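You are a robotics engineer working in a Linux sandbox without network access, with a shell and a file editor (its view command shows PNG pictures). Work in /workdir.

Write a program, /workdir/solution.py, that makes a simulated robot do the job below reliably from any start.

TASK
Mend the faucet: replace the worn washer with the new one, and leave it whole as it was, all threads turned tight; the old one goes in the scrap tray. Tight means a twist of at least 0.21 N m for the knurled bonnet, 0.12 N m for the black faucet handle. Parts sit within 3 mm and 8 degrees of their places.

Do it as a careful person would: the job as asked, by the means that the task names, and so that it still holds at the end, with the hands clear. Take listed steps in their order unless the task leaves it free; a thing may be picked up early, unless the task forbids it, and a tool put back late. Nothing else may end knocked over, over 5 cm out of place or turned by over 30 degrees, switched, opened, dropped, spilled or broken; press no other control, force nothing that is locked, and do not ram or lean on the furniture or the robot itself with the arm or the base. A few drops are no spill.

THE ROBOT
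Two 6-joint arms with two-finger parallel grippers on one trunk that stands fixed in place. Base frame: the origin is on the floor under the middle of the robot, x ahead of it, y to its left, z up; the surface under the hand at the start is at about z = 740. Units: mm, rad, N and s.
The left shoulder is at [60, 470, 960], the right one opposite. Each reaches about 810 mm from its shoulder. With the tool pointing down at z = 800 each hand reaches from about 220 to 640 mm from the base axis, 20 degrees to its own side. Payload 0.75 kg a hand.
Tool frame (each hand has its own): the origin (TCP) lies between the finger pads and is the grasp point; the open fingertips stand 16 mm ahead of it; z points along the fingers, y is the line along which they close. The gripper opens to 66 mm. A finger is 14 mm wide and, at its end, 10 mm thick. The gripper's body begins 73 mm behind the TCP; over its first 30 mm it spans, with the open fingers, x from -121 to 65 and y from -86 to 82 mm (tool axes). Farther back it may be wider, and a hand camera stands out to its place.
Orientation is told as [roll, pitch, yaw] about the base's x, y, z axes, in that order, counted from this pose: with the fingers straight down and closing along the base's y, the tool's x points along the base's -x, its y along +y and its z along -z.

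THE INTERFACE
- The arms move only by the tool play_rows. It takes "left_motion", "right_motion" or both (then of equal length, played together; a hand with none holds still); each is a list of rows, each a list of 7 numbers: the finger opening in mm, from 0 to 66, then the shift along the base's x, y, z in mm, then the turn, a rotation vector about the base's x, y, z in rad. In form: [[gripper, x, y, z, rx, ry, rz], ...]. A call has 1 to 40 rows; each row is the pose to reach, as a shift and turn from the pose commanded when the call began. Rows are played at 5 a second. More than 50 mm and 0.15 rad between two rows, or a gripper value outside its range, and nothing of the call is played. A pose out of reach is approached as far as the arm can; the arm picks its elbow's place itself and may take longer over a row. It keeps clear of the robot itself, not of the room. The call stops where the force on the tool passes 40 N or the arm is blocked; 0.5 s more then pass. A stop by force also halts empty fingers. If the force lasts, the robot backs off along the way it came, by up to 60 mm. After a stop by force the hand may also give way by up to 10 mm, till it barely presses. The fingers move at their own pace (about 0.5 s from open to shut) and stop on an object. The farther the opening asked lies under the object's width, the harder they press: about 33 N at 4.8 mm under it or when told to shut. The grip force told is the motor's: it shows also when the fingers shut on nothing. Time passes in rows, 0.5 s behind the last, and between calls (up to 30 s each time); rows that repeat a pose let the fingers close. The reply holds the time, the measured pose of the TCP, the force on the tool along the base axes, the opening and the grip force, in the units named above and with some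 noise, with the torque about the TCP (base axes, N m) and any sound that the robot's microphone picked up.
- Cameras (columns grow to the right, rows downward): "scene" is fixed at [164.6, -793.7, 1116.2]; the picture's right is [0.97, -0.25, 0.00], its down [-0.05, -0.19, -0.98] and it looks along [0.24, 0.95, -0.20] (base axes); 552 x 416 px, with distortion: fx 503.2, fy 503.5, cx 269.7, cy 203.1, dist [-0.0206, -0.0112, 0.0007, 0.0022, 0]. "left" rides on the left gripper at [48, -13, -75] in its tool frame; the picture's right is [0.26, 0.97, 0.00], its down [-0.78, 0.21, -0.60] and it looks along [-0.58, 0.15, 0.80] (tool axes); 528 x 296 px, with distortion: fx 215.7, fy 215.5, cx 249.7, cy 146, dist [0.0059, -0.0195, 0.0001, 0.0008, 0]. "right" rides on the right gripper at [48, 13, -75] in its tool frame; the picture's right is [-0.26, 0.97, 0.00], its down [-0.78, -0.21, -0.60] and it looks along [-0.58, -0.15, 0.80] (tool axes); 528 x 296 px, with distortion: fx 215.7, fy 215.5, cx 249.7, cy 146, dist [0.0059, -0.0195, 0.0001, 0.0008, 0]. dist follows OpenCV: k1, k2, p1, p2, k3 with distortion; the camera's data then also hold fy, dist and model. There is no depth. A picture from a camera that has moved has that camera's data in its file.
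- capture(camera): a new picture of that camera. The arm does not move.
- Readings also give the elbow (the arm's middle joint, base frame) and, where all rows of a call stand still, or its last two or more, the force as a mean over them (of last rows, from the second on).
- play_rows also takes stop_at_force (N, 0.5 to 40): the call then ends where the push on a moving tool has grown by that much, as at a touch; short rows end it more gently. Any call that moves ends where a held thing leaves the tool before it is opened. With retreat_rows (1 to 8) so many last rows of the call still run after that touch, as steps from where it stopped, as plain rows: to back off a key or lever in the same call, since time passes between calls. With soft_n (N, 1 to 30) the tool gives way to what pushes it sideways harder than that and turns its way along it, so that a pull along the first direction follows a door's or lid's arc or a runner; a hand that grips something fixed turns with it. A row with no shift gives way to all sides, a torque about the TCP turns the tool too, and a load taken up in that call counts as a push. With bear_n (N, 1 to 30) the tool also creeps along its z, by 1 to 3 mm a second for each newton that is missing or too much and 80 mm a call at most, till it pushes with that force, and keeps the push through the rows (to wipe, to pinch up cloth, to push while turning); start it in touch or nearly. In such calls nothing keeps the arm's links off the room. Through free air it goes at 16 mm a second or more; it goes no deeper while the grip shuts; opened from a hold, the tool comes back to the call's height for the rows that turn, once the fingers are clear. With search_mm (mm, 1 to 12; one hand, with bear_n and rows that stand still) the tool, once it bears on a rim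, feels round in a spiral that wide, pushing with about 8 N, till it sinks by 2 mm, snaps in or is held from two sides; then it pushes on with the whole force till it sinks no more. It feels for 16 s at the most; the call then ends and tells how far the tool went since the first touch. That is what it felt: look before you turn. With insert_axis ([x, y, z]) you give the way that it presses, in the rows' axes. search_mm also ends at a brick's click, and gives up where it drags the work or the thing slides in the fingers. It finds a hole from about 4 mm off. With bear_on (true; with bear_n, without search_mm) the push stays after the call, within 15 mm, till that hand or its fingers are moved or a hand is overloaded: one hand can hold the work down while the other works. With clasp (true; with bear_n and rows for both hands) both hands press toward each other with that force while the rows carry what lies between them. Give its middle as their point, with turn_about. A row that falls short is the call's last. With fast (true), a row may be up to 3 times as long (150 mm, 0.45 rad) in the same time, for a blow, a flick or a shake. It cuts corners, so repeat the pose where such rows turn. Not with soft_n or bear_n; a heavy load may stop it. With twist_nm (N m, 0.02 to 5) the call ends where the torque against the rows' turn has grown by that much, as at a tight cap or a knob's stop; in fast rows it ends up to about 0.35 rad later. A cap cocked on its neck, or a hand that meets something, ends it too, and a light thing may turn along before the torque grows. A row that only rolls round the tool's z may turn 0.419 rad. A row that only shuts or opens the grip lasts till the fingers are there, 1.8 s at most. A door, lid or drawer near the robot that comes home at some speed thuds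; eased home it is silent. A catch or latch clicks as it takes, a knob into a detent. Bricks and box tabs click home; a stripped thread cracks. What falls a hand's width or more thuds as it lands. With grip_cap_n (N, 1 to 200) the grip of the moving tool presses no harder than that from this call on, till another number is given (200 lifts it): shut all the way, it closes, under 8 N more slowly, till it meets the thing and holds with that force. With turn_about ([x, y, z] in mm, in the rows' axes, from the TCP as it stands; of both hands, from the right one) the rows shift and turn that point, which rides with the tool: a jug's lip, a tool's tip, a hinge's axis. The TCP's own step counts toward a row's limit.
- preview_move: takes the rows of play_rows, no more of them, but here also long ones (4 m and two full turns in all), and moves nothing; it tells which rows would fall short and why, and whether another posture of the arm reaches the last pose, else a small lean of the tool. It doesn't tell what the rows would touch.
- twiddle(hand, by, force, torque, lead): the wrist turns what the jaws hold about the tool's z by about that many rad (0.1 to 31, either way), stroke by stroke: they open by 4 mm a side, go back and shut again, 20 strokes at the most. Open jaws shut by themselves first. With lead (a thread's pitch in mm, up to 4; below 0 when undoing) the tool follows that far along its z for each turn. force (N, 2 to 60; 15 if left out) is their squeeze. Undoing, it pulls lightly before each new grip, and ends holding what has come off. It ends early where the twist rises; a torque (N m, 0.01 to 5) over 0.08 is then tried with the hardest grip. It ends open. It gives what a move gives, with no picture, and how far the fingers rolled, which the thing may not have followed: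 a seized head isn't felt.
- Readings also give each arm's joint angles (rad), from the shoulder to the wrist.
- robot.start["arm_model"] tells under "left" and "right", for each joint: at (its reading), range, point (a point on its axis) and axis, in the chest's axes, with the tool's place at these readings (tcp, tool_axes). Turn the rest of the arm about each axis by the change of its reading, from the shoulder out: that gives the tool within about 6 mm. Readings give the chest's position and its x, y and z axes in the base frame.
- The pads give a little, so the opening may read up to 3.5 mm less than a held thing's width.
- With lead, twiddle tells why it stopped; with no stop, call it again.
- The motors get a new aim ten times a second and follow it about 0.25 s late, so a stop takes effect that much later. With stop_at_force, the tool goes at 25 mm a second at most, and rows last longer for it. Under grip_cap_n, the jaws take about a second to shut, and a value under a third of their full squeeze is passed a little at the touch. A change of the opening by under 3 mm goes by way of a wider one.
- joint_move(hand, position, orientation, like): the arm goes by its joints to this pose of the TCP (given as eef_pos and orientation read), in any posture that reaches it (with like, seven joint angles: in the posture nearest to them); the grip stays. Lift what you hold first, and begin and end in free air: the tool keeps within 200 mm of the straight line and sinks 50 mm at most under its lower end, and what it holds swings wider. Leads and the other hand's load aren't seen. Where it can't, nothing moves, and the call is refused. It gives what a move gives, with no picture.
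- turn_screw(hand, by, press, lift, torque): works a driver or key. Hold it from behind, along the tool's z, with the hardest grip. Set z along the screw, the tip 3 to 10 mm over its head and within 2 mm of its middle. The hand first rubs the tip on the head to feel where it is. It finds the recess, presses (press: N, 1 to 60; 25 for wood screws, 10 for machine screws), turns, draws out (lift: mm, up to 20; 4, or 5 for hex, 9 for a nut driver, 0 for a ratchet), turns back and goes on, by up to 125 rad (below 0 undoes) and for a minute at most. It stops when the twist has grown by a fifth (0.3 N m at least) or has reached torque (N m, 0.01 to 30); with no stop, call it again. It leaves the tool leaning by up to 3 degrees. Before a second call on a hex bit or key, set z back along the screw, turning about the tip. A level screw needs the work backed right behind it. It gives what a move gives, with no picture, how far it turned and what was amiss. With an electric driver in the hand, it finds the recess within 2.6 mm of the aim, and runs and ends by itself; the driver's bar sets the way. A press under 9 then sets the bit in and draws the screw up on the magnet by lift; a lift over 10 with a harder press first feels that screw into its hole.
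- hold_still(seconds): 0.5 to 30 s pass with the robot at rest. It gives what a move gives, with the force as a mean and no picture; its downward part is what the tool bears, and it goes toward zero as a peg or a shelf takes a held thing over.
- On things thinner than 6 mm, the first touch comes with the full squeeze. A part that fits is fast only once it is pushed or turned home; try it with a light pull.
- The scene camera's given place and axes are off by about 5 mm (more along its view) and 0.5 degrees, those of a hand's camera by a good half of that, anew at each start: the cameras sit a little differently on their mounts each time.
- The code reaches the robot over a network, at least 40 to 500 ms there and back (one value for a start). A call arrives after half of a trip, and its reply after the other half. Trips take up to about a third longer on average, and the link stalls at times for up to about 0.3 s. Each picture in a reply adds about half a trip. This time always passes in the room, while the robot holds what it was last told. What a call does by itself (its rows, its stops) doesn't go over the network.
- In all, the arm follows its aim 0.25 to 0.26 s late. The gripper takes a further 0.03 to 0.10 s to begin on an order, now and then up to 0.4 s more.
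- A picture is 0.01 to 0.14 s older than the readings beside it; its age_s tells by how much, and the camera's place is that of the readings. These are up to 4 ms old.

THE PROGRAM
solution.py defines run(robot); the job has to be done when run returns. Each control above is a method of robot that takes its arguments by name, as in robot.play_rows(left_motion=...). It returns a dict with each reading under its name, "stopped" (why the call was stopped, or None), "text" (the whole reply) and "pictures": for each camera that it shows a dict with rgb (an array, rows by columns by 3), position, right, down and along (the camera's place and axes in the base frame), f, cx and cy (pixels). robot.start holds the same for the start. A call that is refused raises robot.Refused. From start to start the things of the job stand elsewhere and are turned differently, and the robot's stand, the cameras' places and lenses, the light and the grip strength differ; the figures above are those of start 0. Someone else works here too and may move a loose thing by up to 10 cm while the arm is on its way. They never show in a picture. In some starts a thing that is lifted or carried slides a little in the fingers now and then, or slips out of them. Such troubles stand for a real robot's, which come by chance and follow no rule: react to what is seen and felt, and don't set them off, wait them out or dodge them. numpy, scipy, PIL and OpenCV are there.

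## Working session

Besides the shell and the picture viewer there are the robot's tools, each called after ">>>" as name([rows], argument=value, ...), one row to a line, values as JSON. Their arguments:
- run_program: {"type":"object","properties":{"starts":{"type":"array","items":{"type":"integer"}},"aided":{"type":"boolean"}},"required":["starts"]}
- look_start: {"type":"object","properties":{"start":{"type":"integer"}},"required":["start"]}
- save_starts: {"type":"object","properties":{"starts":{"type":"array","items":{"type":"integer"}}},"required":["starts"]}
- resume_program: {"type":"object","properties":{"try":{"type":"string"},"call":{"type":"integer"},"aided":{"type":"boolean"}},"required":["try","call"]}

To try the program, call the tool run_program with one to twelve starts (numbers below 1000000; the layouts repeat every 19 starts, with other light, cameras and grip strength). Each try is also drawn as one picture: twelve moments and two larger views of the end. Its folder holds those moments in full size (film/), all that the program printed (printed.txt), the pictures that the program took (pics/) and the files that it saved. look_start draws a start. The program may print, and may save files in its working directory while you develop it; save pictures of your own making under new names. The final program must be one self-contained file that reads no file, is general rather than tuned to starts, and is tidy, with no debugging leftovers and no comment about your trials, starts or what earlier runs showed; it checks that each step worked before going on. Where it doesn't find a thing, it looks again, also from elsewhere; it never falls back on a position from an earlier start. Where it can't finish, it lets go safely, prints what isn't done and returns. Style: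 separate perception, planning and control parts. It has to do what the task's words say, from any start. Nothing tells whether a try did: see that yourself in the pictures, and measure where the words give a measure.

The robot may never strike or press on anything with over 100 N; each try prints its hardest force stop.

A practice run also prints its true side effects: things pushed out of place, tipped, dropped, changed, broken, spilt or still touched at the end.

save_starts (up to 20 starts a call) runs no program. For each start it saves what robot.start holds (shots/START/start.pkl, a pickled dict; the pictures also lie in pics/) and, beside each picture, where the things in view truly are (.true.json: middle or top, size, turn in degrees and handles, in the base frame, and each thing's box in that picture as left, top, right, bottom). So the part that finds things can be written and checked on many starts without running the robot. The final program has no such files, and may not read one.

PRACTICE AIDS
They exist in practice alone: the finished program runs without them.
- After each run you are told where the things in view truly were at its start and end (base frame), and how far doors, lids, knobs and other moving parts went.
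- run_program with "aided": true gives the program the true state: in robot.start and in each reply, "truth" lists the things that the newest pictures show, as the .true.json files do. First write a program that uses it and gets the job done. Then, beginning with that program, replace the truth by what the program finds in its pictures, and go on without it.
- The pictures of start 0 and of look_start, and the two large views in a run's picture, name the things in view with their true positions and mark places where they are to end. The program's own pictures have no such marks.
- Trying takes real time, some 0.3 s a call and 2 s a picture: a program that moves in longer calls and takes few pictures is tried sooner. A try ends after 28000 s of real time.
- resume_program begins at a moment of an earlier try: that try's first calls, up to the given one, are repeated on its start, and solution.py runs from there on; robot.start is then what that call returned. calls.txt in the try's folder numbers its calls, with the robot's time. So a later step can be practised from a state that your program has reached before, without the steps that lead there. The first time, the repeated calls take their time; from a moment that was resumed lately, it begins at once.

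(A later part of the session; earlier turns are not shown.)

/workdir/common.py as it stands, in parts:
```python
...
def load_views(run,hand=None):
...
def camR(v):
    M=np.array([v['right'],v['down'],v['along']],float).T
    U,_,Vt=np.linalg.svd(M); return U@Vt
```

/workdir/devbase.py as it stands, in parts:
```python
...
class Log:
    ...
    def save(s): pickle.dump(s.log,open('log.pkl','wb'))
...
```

View /workdir/v/m.png

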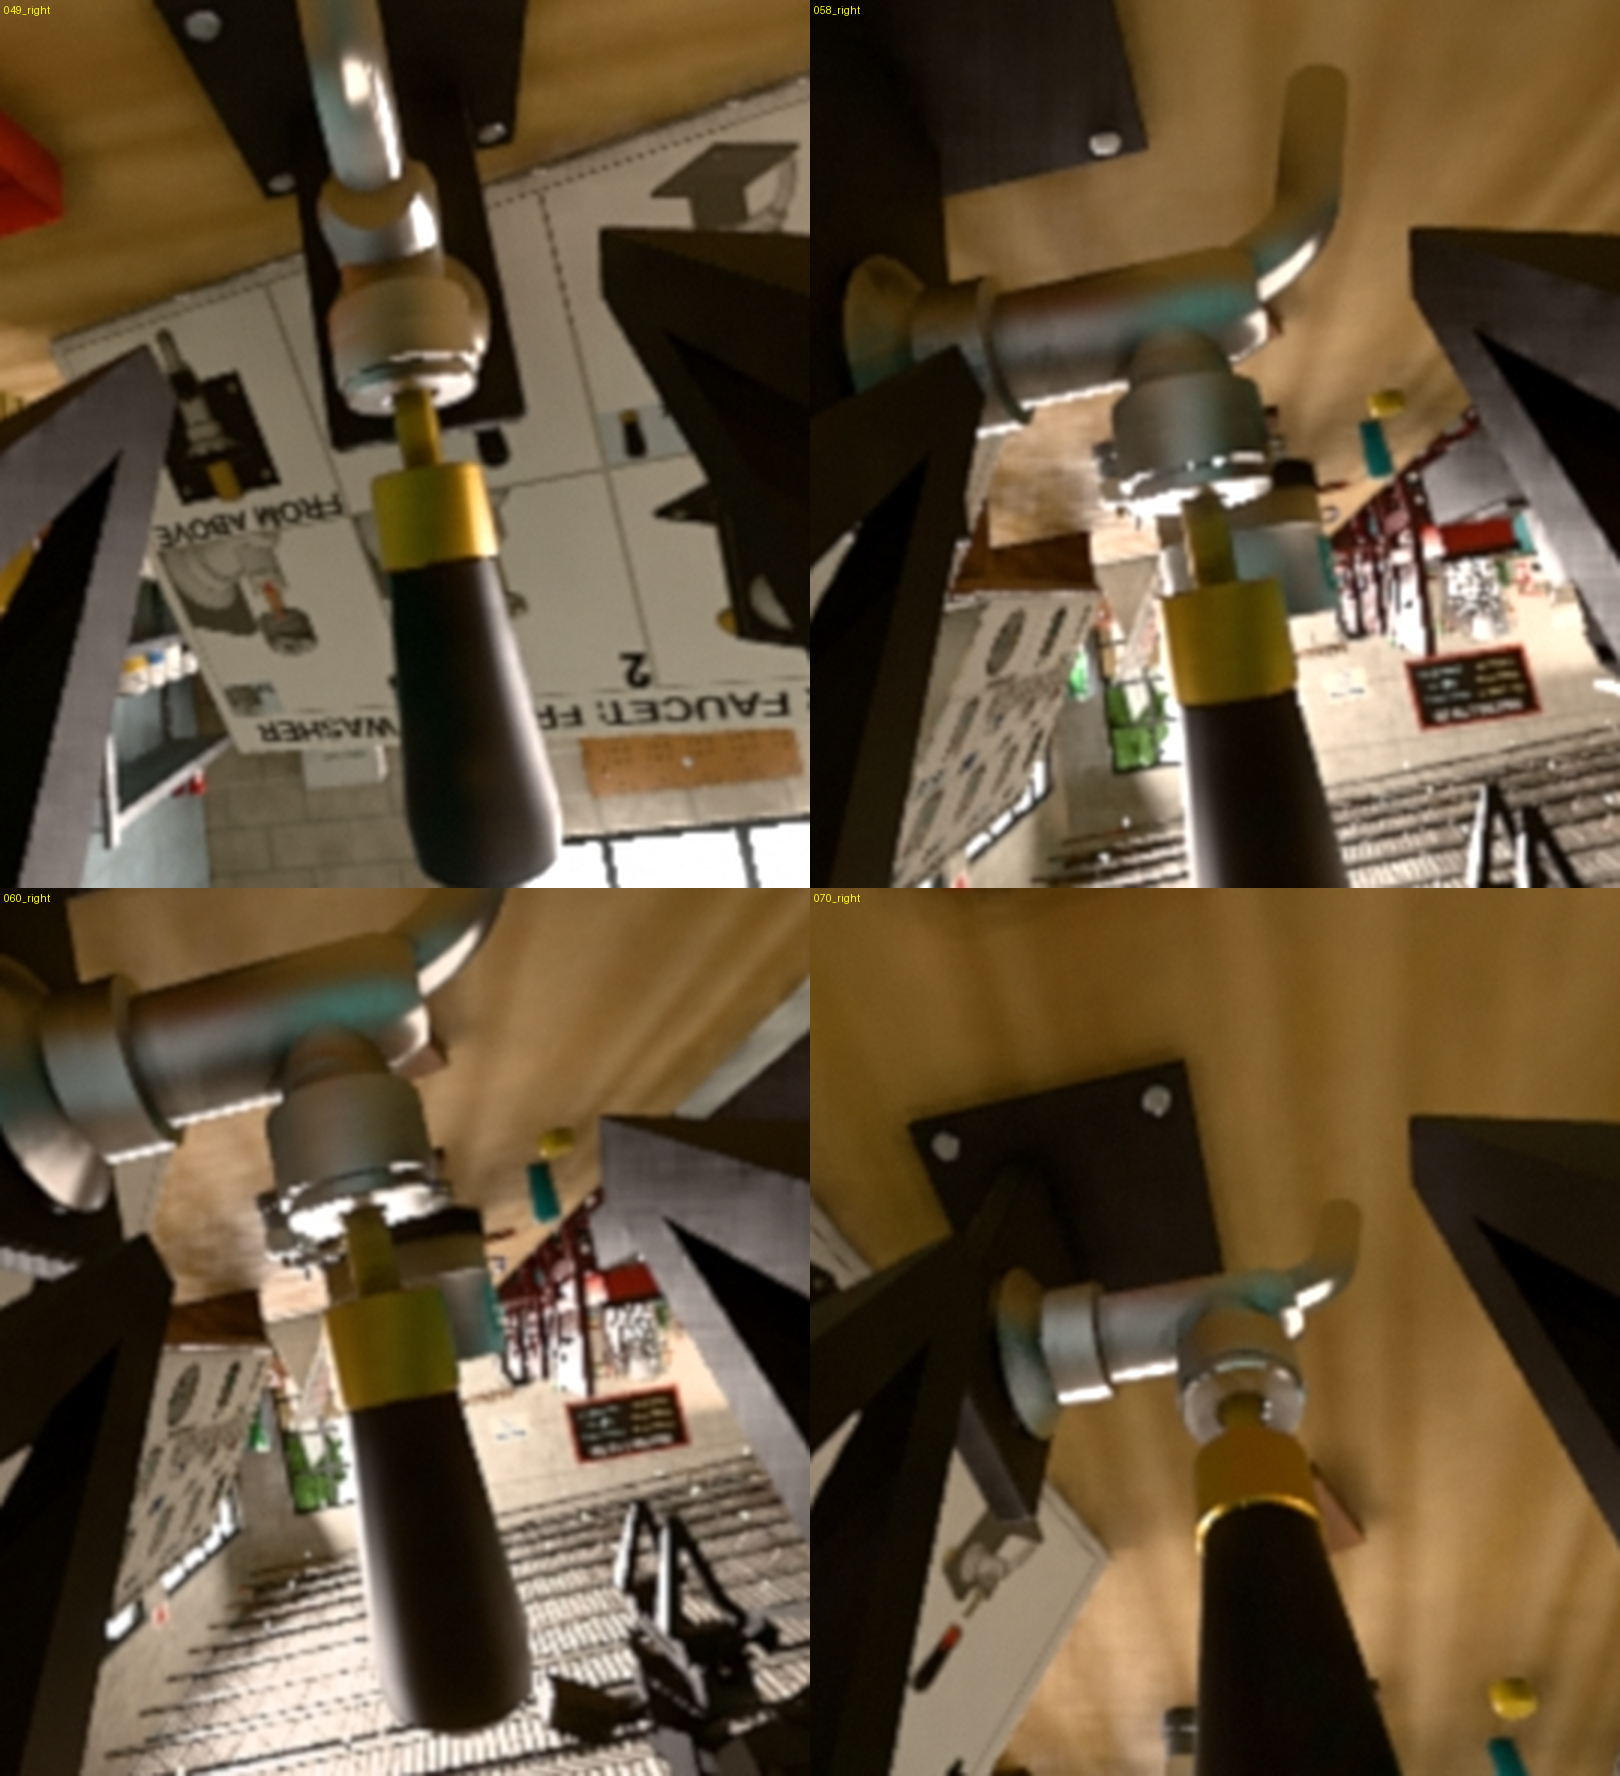

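```bash
cd /workdir; cat > edge0.py <<'EOF'
from common import *
from scipy.ndimage import map_coordinates
class Box:
    def __init__(s,lo,hi,dark=True,use=True,name=''):
        s.lo=np.array(lo,float); s.hi=np.array(hi,float); s.dark=dark; s.use=use; s.name=name
    def hides(s,c,P):
        d=P-c
        with np.errstate(divide='ignore',invalid='ignore'):
            a=(s.lo+.3-c)/d; b=(s.hi-.3-c)/d
        t0=np.minimum(a,b).max(1); t1=np.maximum(a,b).min(1)
        return (t0<t1)&(t0<1)&(t1>0)
    def samples(s,c,n=14):
        P=[];T=[];N=[];S=[]
        for ax in range(3):
            i,j=(ax+1)%3,(ax+2)%3
            for a in (0,1):
                for b in (0,1):
                    p=np.zeros(3); p[i]=(s.lo,s.hi)[a][i]; p[j]=(s.lo,s.hi)[b][j]
                    fa=(c[i]-p[i])*(2*a-1)>0; fb=(c[j]-p[j])*(2*b-1)>0
                    L=s.hi[ax]-s.lo[ax]; m=n if L>30 else 3
                    q=np.tile(p,(m,1)); q[:,ax]=s.lo[ax]+L*(np.arange(m)+.5)/m
                    o=np.zeros(3); o[i]=2*a-1; o[j]=2*b-1
                    P.append(q); T.append(np.tile(np.eye(3)[ax],(m,1))); N.append(np.tile(o,(m,1))); S.append(np.full(m,fa!=fb))
        return map(np.concatenate,(P,T,N,S))
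class Lathe:
    def __init__(s,prof,origin=(0,0,0),axis=2,dark=False,use=True,name=''):
        s.prof=np.array(prof,float); s.o=np.array(origin,float); s.dark=dark; s.use=use; s.name=name
        s.B=np.eye(3)[[(axis+1)%3,(axis+2)%3,axis]]
    def hides(s,c,P):
        c=s.B@(c-s.o); d=(P-s.o)@s.B.T-c; out=np.zeros(len(P),bool)
        for (r0,h0),(r1,h1) in zip(s.prof[:-1],s.prof[1:]):
            if h1-h0<1e-6: continue
            k=(r1-r0)/(h1-h0); lo=h0+(.3 if h0==s.prof[0,1] else 0); hi=h1-(.3 if h1==s.prof[-1,1] else 0)
            with np.errstate(divide='ignore',invalid='ignore'):
                ta=(lo-c[2])/d[:,2]; tb=(hi-c[2])/d[:,2]
            t0=np.clip(np.minimum(ta,tb),0,1); t1=np.clip(np.maximum(ta,tb),0,1)
            e=r0-.3+k*(c[2]-h0); A=d[:,0]**2+d[:,1]**2-(k*d[:,2])**2; Bq=c[0]*d[:,0]+c[1]*d[:,1]-e*k*d[:,2]; C=c[0]**2+c[1]**2-e*e
            f=lambda t:A*t*t+2*Bq*t+C
            tm=np.clip(-Bq/np.where(abs(A)<1e-9,1e-9,A),t0,t1)
            out|=(t1>t0)&(np.minimum(np.minimum(f(t0),f(t1)),f(tm))<0)
        return out
    def samples(s,c,n=36):
        c=s.B@(c-s.o); rho=np.hypot(c[0],c[1]); az=np.arctan2(c[1],c[0])
        pr=s.prof; P=[];T=[];N=[];S=[]
        nrm=[(0,-1)]+[(h1-h0,r0-r1) for (r0,h0),(r1,h1) in zip(pr[:-1],pr[1:])]+[(0,1)]
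        nrm=np.array(nrm,float); nrm/=np.linalg.norm(nrm,axis=1)[:,None]
        a=az+(np.arange(n)+.5)*2*np.pi/n; e=np.stack([np.cos(a),np.sin(a),0*a],1); z=np.array([0,0,1.])
        for k,(r,h) in enumerate(pr):
            p=r*e+h*z; n0=nrm[k,0]*e+nrm[k,1]*z; n1=nrm[k+1,0]*e+nrm[k+1,1]*z
            f0=((c-p)*n0).sum(1)>0; f1=((c-p)*n1).sum(1)>0
            P.append(p);T.append(np.cross(z,e));N.append(n0+n1);S.append(f0!=f1)
        for k,((r0,h0),(r1,h1)) in enumerate(zip(pr[:-1],pr[1:])):
            nr,nz=nrm[k+1]; cs=(r0-(c[2]-h0)*nz/max(nr,1e-9))/max(rho,1e-9)
            m=s.counts[k] if hasattr(s,'counts') else 5
            for sg in(-1,1):
                b=az+sg*np.arccos(np.clip(cs,-1,1)); eb=np.array([np.cos(b),np.sin(b),0]); t=((np.arange(m)+.5)/m)[:,None]
                p0=r0*eb+h0*z; p1=r1*eb+h1*z
                P.append(p0+t*(p1-p0));T.append(np.tile((p1-p0)/np.linalg.norm(p1-p0),(m,1)));N.append(np.tile(nr*eb+nz*z,(m,1)));S.append(np.full(m,abs(cs)<1))
        P,T,N,S=map(np.concatenate,(P,T,N,S))
        return P@s.B+s.o,T@s.B,N@s.B,S
D0=dict(px0=0,px1=100,pw=49,pz=744,ux0=59,ux1=71,uw=25,uz=858,bz=824.5,br=13,cr=16.5,cx0=35,cx1=51,fr=25,sr=10,sx=109,
        bonr=15,stemr=4,ferr=12,fz=896,hr0=10.8,hr1=14,hz1=944,hr2=10,hz2=954,bx0=-18,fz0=880,bonz1=864,bonz0=844)
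def model(D):
    g=type('G',(),D)
    h=Lathe([(g.hr0,g.fz),(g.hr1,g.hz1),(g.hr2,g.hz2)],dark=True,name='handle'); h.counts=[14,3]
    return [Box([g.px0,-g.pw,740],[g.px1,g.pw,g.pz],name='plate'),Box([g.ux0,-g.uw,g.pz-1],[g.ux1,g.uw,g.uz],name='up'),
      Lathe([(g.br,g.bx0),(g.br,g.cx0)],(0,0,g.bz),0,name='body'),Lathe([(g.cr,g.cx0),(g.cr,g.cx1)],(0,0,g.bz),0,name='collar'),
      Lathe([(g.cr,g.cx1),(g.fr,g.ux0-2),(g.fr,g.ux0)],(0,0,g.bz),0,name='flange'),Lathe([(g.sr,g.ux1),(g.sr,g.sx)],(0,0,g.bz),0,name='shank'),
      Lathe([(11,824),(11,g.bonz0)],use=False),Lathe([(g.bonr,g.bonz0),(g.bonr,g.bonz1-1.5),(g.bonr-1.5,g.bonz1)],name='bonnet'),Lathe([(g.stemr,g.bonz1),(g.stemr,g.fz0)],name='stem'),
      Lathe([(g.ferr,g.fz0),(g.ferr,g.fz)],name='ferrule'),h,Box([-47,-8,776],[-15,8,828],use=False)]
def prj(v,pos,R,P):
    q=(P-pos)@R; x=q[:,0]/q[:,2]; y=q[:,1]/q[:,2]
    k1,k2,p1,p2,k3=v['dist']; r2=x*x+y*y; s=1+k1*r2+k2*r2*r2
    return np.stack([v['f']*(x*s+2*p1*x*y+p2*(r2+2*x*x))+v['cx'],v['fy']*(y*s+p1*(r2+2*y*y)+2*p2*x*y)+v['cy']],1)
def allsamples(M,c):
    out=[list(m.samples(c))+[k] for k,m in enumerate(M) if m.use]
    P,T,N,S=[np.concatenate([o[i] for o in out]) for i in range(4)]
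    K=np.concatenate([np.full(len(o[0]),o[4]) for o in out]); return P,T,N,S,K
def fmask(v):
    m=np.zeros((296,528),np.uint8)
    cv2.fillPoly(m,[np.array([[0,198],[182,108],[194,130],[166,296],[0,296]]),np.array([[324,70],[528,80],[528,296],[440,296],[324,104]])],1)
    return m
def visible(v,M,pos,R):
    P,T,N,S,K=allsamples(M,pos); ok=S.copy()
    for m in M: ok&=~m.hides(pos,P)
    ok&=((P-pos)@R[:,2])>20
    u=prj(v,pos,R,P); t=prj(v,pos,R,P+.1*T)-u; n=np.stack([t[:,1],-t[:,0]],1); n/=np.linalg.norm(n,axis=1)[:,None]+1e-12
    sg=np.sign(((prj(v,pos,R,P+.1*N)-u)*n).sum(1)); n*=sg[:,None]
    dark=np.array([M[k].dark for k in K])
    # a dark edge against another dark part shows nothing
    d=P-pos; No=N/np.linalg.norm(N,axis=1)[:,None]; far=pos+(P+2.0*No-pos)*4
    for m in M:
        if m.dark: ok&=~(dark&m.hides(pos,far))
    return P,u,n,ok,dark,K
def prep(v):
    if 'lin' not in v:
        g=(v['rgb']/255.)**1.6
        v['lin']=cv2.GaussianBlur(g.astype(np.float32),(0,0),.7); v['mask']=fmask(v) if v['cam']=='right' else np.zeros(g.shape[:2],np.uint8)
def inimg(v,u,mg=3):
    H,W=v['mask'].shape
    ok=(u[:,0]>mg)&(u[:,0]<W-1-mg)&(u[:,1]>mg)&(u[:,1]<H-1-mg)
    ui=np.clip(np.nan_to_num(u).round().astype(int),0,[W-1,H-1]); return ok&(v['mask'][ui[:,1],ui[:,0]]==0)
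def search(v,u,n,dark,rng):
    s=np.arange(-rng-1,rng+1.01,.5); pts=u[:,None]+s[None,:,None]*n[:,None]
    pr=cv2.remap(v['lin'],pts[...,0].astype(np.float32),pts[...,1].astype(np.float32),cv2.INTER_CUBIC,borderMode=cv2.BORDER_REPLICATE)
    g=pr[:,2:]-pr[:,:-2]; s=s[1:-1]
    mag=np.where(dark[:,None],g.sum(2)/1.7,np.linalg.norm(g,axis=2))
    lev=pr[:,1:-1].mean(2)+.02
    sc=np.minimum(mag/lev,1.0)*np.exp(-.5*(s/(rng*.8))**2)
    pk=np.zeros_like(mag,bool); pk[:,1:-1]=(mag[:,1:-1]>=mag[:,:-2])&(mag[:,1:-1]>mag[:,2:])
    sc=np.where(pk,sc,0); j=np.clip(sc.argmax(1),1,len(s)-2); i=np.arange(len(u))
    a,b,c=mag[i,j-1],mag[i,j],mag[i,j+1]; off=.5*(a-c)/np.minimum(a-2*b+c,-1e-9)
    return s[j]+.5*np.clip(off,-1,1),sc[i,j]
def coarse(v,M,pos,R,rng=30):
    P,u,n,ok,dark,K=visible(v,M,pos,R); ok&=dark&inimg(v,u,-rng) if 0 else dark
    L=np.log(v['lin'].mean(2)+.01); L=cv2.GaussianBlur(L,(0,0),1.3); gy,gx=np.gradient(L); m=np.hypot(gx,gy); k=np.minimum(1,.15/(m+1e-9))*(v['mask']==0); gx=gx*k; gy=gy*k
    dx,dy=np.meshgrid(np.arange(-rng,rng+1),np.arange(-rng,rng+1)); X=(u[ok,0,None]+dx.ravel()).astype(np.float32); Y=(u[ok,1,None]+dy.ravel()).astype(np.float32)
    sc=(cv2.remap(gx.astype(np.float32),X,Y,1)*n[ok,0,None]+cv2.remap(gy.astype(np.float32),X,Y,1)*n[ok,1,None]).sum(0)
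    j=sc.argmax(); return np.array([dx.ravel()[j],dy.ravel()[j]])
def draw(v,M,pos,R,sc=2):
    P,u,n,ok,dark,K=visible(v,M,pos,R); ok&=inimg(v,u)
    im=cv2.resize((255*(v['rgb']/255.)**.7).astype(np.uint8),None,fx=sc,fy=sc,interpolation=cv2.INTER_CUBIC)
    for p in u[ok]: cv2.circle(im,tuple(((p+.5)*sc-.5).round().astype(int)),1,(0,255,0),-1)
    return im
EOF
cat > fit0.py <<'EOF'
from edge0 import *
import sys
from PIL import Image
views=[]
for run,F,n in (('003_start2',(400,-60,0),70),('003_start10',(450,-60,0),70)):
    V,log=load_views(run,'right'); F=np.array(F,float); 
    V=[v for v in V if v['rd']['right_gripper_width']>60 and v['i']>0]
    corr=None
    M=model(D0)
    for v in V:
        prep(v); v['run']=run; pos=v['position']-F; R=camR(v); v['p0']=pos.copy(); v['R0']=R.copy()
        tcp=np.array(v['rd']['right_eef_pos'])-F
        def place(x): 
            Q=Rot.from_rotvec(x[3:]).as_matrix(); return tcp+x[:3]+Q@(v['p0']-tcp),Q@v['R0']
        x=np.zeros(6) if corr is None else corr.copy()
        pos,R=place(x); sh=coarse(v,M,pos,R,25 if corr is None else 10)
        P,u,n,ok,dark,K=visible(v,M,pos,R); ok&=inimg(v,u+sh)
        x0=x.copy()
        from scipy.optimize import least_squares
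        pri=np.array([5,5,5,.05,.05,.05]) if corr is None else np.array([2,2,2,.01,.01,.01])
        x=least_squares(lambda x:np.r_[(prj(v,*place(x),P[ok])-u[ok]-sh).ravel()/10,(x-x0)/pri],x).x
        for rng in (6,5,4,3,2,2):
            pos,R=place(x); P,u,n,ok,dark,K=visible(v,M,pos,R); ok&=inimg(v,u)
            d,w=search(v,u[ok],n[ok],dark[ok],rng); g=w>.1; tg=(u[ok]+d[:,None]*n[ok])[g]; nn=n[ok][g]; PP=P[ok][g]
            x=least_squares(lambda x:np.r_[((prj(v,*place(x),PP)-tg)*nn).sum(1),(x-x0)/pri*.5],x,loss='cauchy',f_scale=rng/4).x
        res=((prj(v,*place(x),PP)-tg)*nn).sum(1)
        v['x']=x; v['tcp']=tcp
        if corr is None or (abs(res)<.7).sum()>100: corr=x if corr is None else .5*corr+.5*x
        print(run,v['i'],sh,np.round(x[:3],1),np.round(np.degrees(x[3:]),2),ok.sum(),(abs(res)<.7).sum(),np.round(np.median(abs(res)),2))
        v['pos'],v['R']=place(x); views.append(v)
pickle.dump(views,open('views0.pkl','wb'))
ims=[draw(v,M,v['pos'],v['R'],2)[:,200:850] for v in views[1:36:4]]
Image.fromarray(np.vstack([np.hstack(ims[i:i+3]) for i in range(0,9,3)])).save('v/m.png')
EOF
time python3 fit0.py
```

```text
003_start2 3 [ 7 -3] [  3.1 -12.5  -0.8] [-1.19 -0.35  1.67] 223 139 0.41
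003_start2 5 [0 2] [ 7.5 -9.  -6.2] [-1.97 -0.14  1.98] 229 129 0.39
003_start2 7 [1 2] [ 5.2 -9.9 -1.5] [-1.41 -0.05  1.89] 190 116 0.4
003_start2 9 [-1  1] [ 6.1 -8.8 -1.5] [-1.27 -0.    1.79] 243 143 0.42
003_start2 11 [-1  0] [ 6.6 -7.8 -0.4] [-1.09  0.37  1.79] 295 161 0.49
003_start2 13 [-2  0] [ 6.7 -3.8 -0.2] [-1.56  0.67  1.58] 325 168 0.49
003_start2 15 [-2 -1] [ 5.3 -2.1  0.1] [-2.56  0.62  2.46] 318 177 0.39
003_start2 17 [-1 -3] [ 3.6 -2.   0.9] [-2.69  0.5   2.31] 240 148 0.39
003_start2 19 [ 3 -1] [ 6.9 -4.   0.4] [-1.65  0.8   1.67] 320 164 0.5
003_start2 21 [ 3 -2] [ 6.7 -7.2  0.3] [-2.18  0.21  2.04] 236 128 0.53
003_start2 23 [5 0] [ 3.7 -6.9  0. ] [-3.1   0.1   2.15] 199 115 0.4
003_start2 25 [3 1] [ 2.7 -6.9  0.3] [-3.26  0.35  2.6 ] 243 131 0.53
003_start2 27 [4 2] [ 1.1 -7.6 -3.1] [-2.12  0.15  1.74] 199 97 0.53
003_start2 29 [-2 -4] [16.6 -8.9 -1. ] [-2.37  2.1   3.39] 202 90 0.69
003_start2 31 [-2 -1] [ 5.2 -9.1 -1.5] [-2.34 -0.19  2.64] 245 110 0.56
003_start2 33 [-2  0] [ 7.1 -8.5 -5.7] [-2.26 -0.    2.39] 207 103 0.51
003_start2 35 [0 1] [ 6.7 -8.8 -4.5] [-2.29 -0.14  2.46] 227 112 0.55
003_start2 37 [-2  2] [ 5.2 -8.3 -2.4] [-1.73 -0.16  2.31] 223 92 0.63
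003_start2 39 [ -5 -10] [  9.  -11.6  -1.9] [-3.19 -3.11  6.52] 293 119 0.55
003_start2 41 [-6 -6] [23.2 -8.5  1. ] [-4.71 -0.42  4.84] 279 98 0.64
003_start2 43 [0 4] [ 8.  -3.7 -5.5] [-1.89 -0.02  2.52] 361 153 0.64
003_start2 45 [-1  3] [ 7.5 -3.1 -4.9] [-1.94 -0.57  1.52] 337 133 0.78
003_start2 47 [-10   0] [-1.   3.3 -2.7] [-0.74  0.01  2.09] 353 182 0.53
003_start2 49 [-7 -3] [ 2.6 -3.2 -2. ] [0.32 0.35 6.65] 288 128 0.62
003_start2 51 [-6 -9] [2.1 0.4 2.9] [-2.51  0.2   6.71] 344 137 0.71
003_start2 53 [-2  2] [-0.8  1.7 -1.9] [ 1.78 -0.56  1.92] 254 139 0.5
003_start2 55 [1 4] [-1.4  3.5 -1.2] [-0.54  0.11  2.55] 371 195 0.49
003_start2 57 [8 9] [ 4.1 -6.8 -7.4] [0.49 0.9  1.59] 328 182 0.43
003_start2 59 [7 5] [ 5.6 -4.4 -4.3] [-0.71  0.62  1.95] 287 158 0.52
003_start2 61 [6 2] [ 2.2 -6.3 -4.5] [-0.05 -1.02 -0.18] 296 129 0.7
003_start2 63 [3 1] [ 2.3 -6.3 -4.1] [-0.24 -1.09 -0.22] 302 147 0.5
003_start2 65 [1 1] [ 2.2 -7.1 -4.1] [-0.09 -1.25  0.04] 301 156 0.53
003_start2 67 [0 2] [ 1.3 -6.4 -4.7] [-0.04 -1.35 -0.4 ] 299 148 0.59
003_start2 69 [-1  2] [ 1.4 -6.4 -4.7] [-0.05 -1.26 -0.35] 300 146 0.59
003_start2 81 [-4  3] [ 2.2 -3.6 -3.9] [-1.87 -0.2   0.29] 240 120 0.47
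003_start2 83 [-5  1] [ 2.8 -2.6 -5.2] [-0.67  0.21  0.12] 210 116 0.43
003_start2 85 [ 4 -2] [13.4 -9.2 -2.6] [-1.88  1.14  2.01] 264 118 0.62
003_start10 3 [-9 -6] [5.9 9.4 6.8] [-0.73 -1.09  4.54] 228 115 0.53
003_start10 5 [0 1] [14.5  3.9  1.2] [0.35 0.58 6.25] 217 96 0.63
003_start10 7 [0 1] [ 5.9  8.9 -2.3] [-0.95 -0.99  5.72] 191 101 0.4
003_start10 9 [-1  1] [3.3 8.6 3.9] [-1.07 -1.07  4.86] 221 110 0.57
003_start10 11 [-2  1] [-5.2  4.6  5.2] [-0.57 -2.72  5.68] 248 131 0.48
003_start10 13 [-3  0] [-4.2  2.4  6.8] [ 0.65 -2.19  5.07] 302 142 0.54
003_start10 15 [0 4] [-2.9  2.9  7.4] [-0.8  -2.21  5.88] 297 172 0.44
003_start10 17 [1 4] [-2.   3.2  5.5] [-0.8  -2.29  5.23] 214 124 0.4
003_start10 19 [-1 -2] [-5.7 -6.3 20.8] [ 2.28 -2.11  3.5 ] 304 148 0.49
003_start10 21 [-6 -2] [2.5 8.6 4.5] [-1.06 -1.07  5.08] 219 105 0.63
003_start10 23 [-1  2] [-4.9 10.2  5.3] [-1.69 -3.13  6.12] 244 126 0.5
003_start10 25 [-3  5] [-5.1 17.4 13.6] [-4.33 -3.16  8.13] 280 136 0.57
003_start10 27 [-3  3] [-1.1  8.3  3.1] [-1.33 -2.75  6.36] 277 150 0.54
003_start10 29 [-1  2] [-5.9  6.9  1.9] [-0.24 -3.4   6.26] 233 124 0.51
003_start10 31 [-1  1] [0.4 6.8 2.2] [-0.69 -1.99  6.8 ] 253 102 0.66
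003_start10 33 [ 0 -1] [-4.9  6.8  2.6] [-0.32 -3.35  6.26] 227 120 0.53
003_start10 35 [2 3] [-6.   6.9  2.9] [ 0.1  -3.26  6.72] 240 115 0.5
003_start10 37 [1 2] [-5.8  7.3  2.6] [-0.13 -3.44  6.71] 232 115 0.45
003_start10 39 [0 3] [-6.1  9.   2.9] [-2.2  -2.21  8.63] 304 117 0.67
003_start10 41 [-5  3] [-5.2 12.7  0.5] [-2.52 -2.95  7.61] 317 110 0.8
003_start10 43 [ 3 -2] [-12.7   6.3   3.4] [-1.61 -4.98  5.21] 350 183 0.48
003_start10 45 [-3 -6] [-15.1   8.    4.1] [-1.53 -5.35  3.91] 303 149 0.5
003_start10 47 [10  8] [-8.5 -2.2 -2.9] [-1.68 -5.09  3.99] 354 177 0.54
003_start10 49 [1 4] [-8.3 -1.4 -3.2] [-1.56 -4.94  4.38] 262 126 0.5
003_start10 51 [3 5] [-9.5 -1.4 -5.4] [-2.03 -5.14  3.75] 330 134 0.64
003_start10 53 [ 2 -8] [-9.3 -2.6  1. ] [-1.39 -6.21  4.09] 262 93 0.53
003_start10 55 [1 0] [-10.1  -2.8  -3.8] [-1.96 -4.91  3.84] 368 196 0.46
003_start10 57 [ 1 -8] [-4.3 -0.6 -0.8] [ 1.42 -2.44  5.88] 307 173 0.46
003_start10 59 [ 2 -6] [-3.8  1.8  0.8] [ 0.74 -2.59  6.03] 277 157 0.45
003_start10 61 [-6 -2] [-9.5  4.2  1.2] [ 1.39 -4.32  4.47] 274 151 0.49
003_start10 63 [-3 -1] [-10.4   3.1   2.3] [ 1.61 -4.41  4.33] 287 163 0.45
003_start10 65 [-3  1] [-10.3   3.1   2.2] [ 1.47 -4.39  4.65] 283 163 0.4
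003_start10 67 [-3  1] [-10.2   3.8   1.3] [ 1.47 -4.56  4.38] 278 150 0.44
003_start10 69 [-2  2] [-10.4   4.    1.7] [ 1.39 -4.33  4.26] 286 155 0.46
003_start10 81 [-8  3] [-0.4  8.8 -3.9] [ 0.6  -2.37  6.82] 74 54 0.31
003_start10 83 [-8  1] [0.6 6.2 2. ] [ 0.52 -1.1   7.25] 147 65 0.26
003_start10 85 [-8 -5] [-6.5  7.2  8.3] [ 0.79 -2.2   5.99] 279 116 0.67
real	0m18.332s
user	0m14.805s
sys	0m3.633s
```

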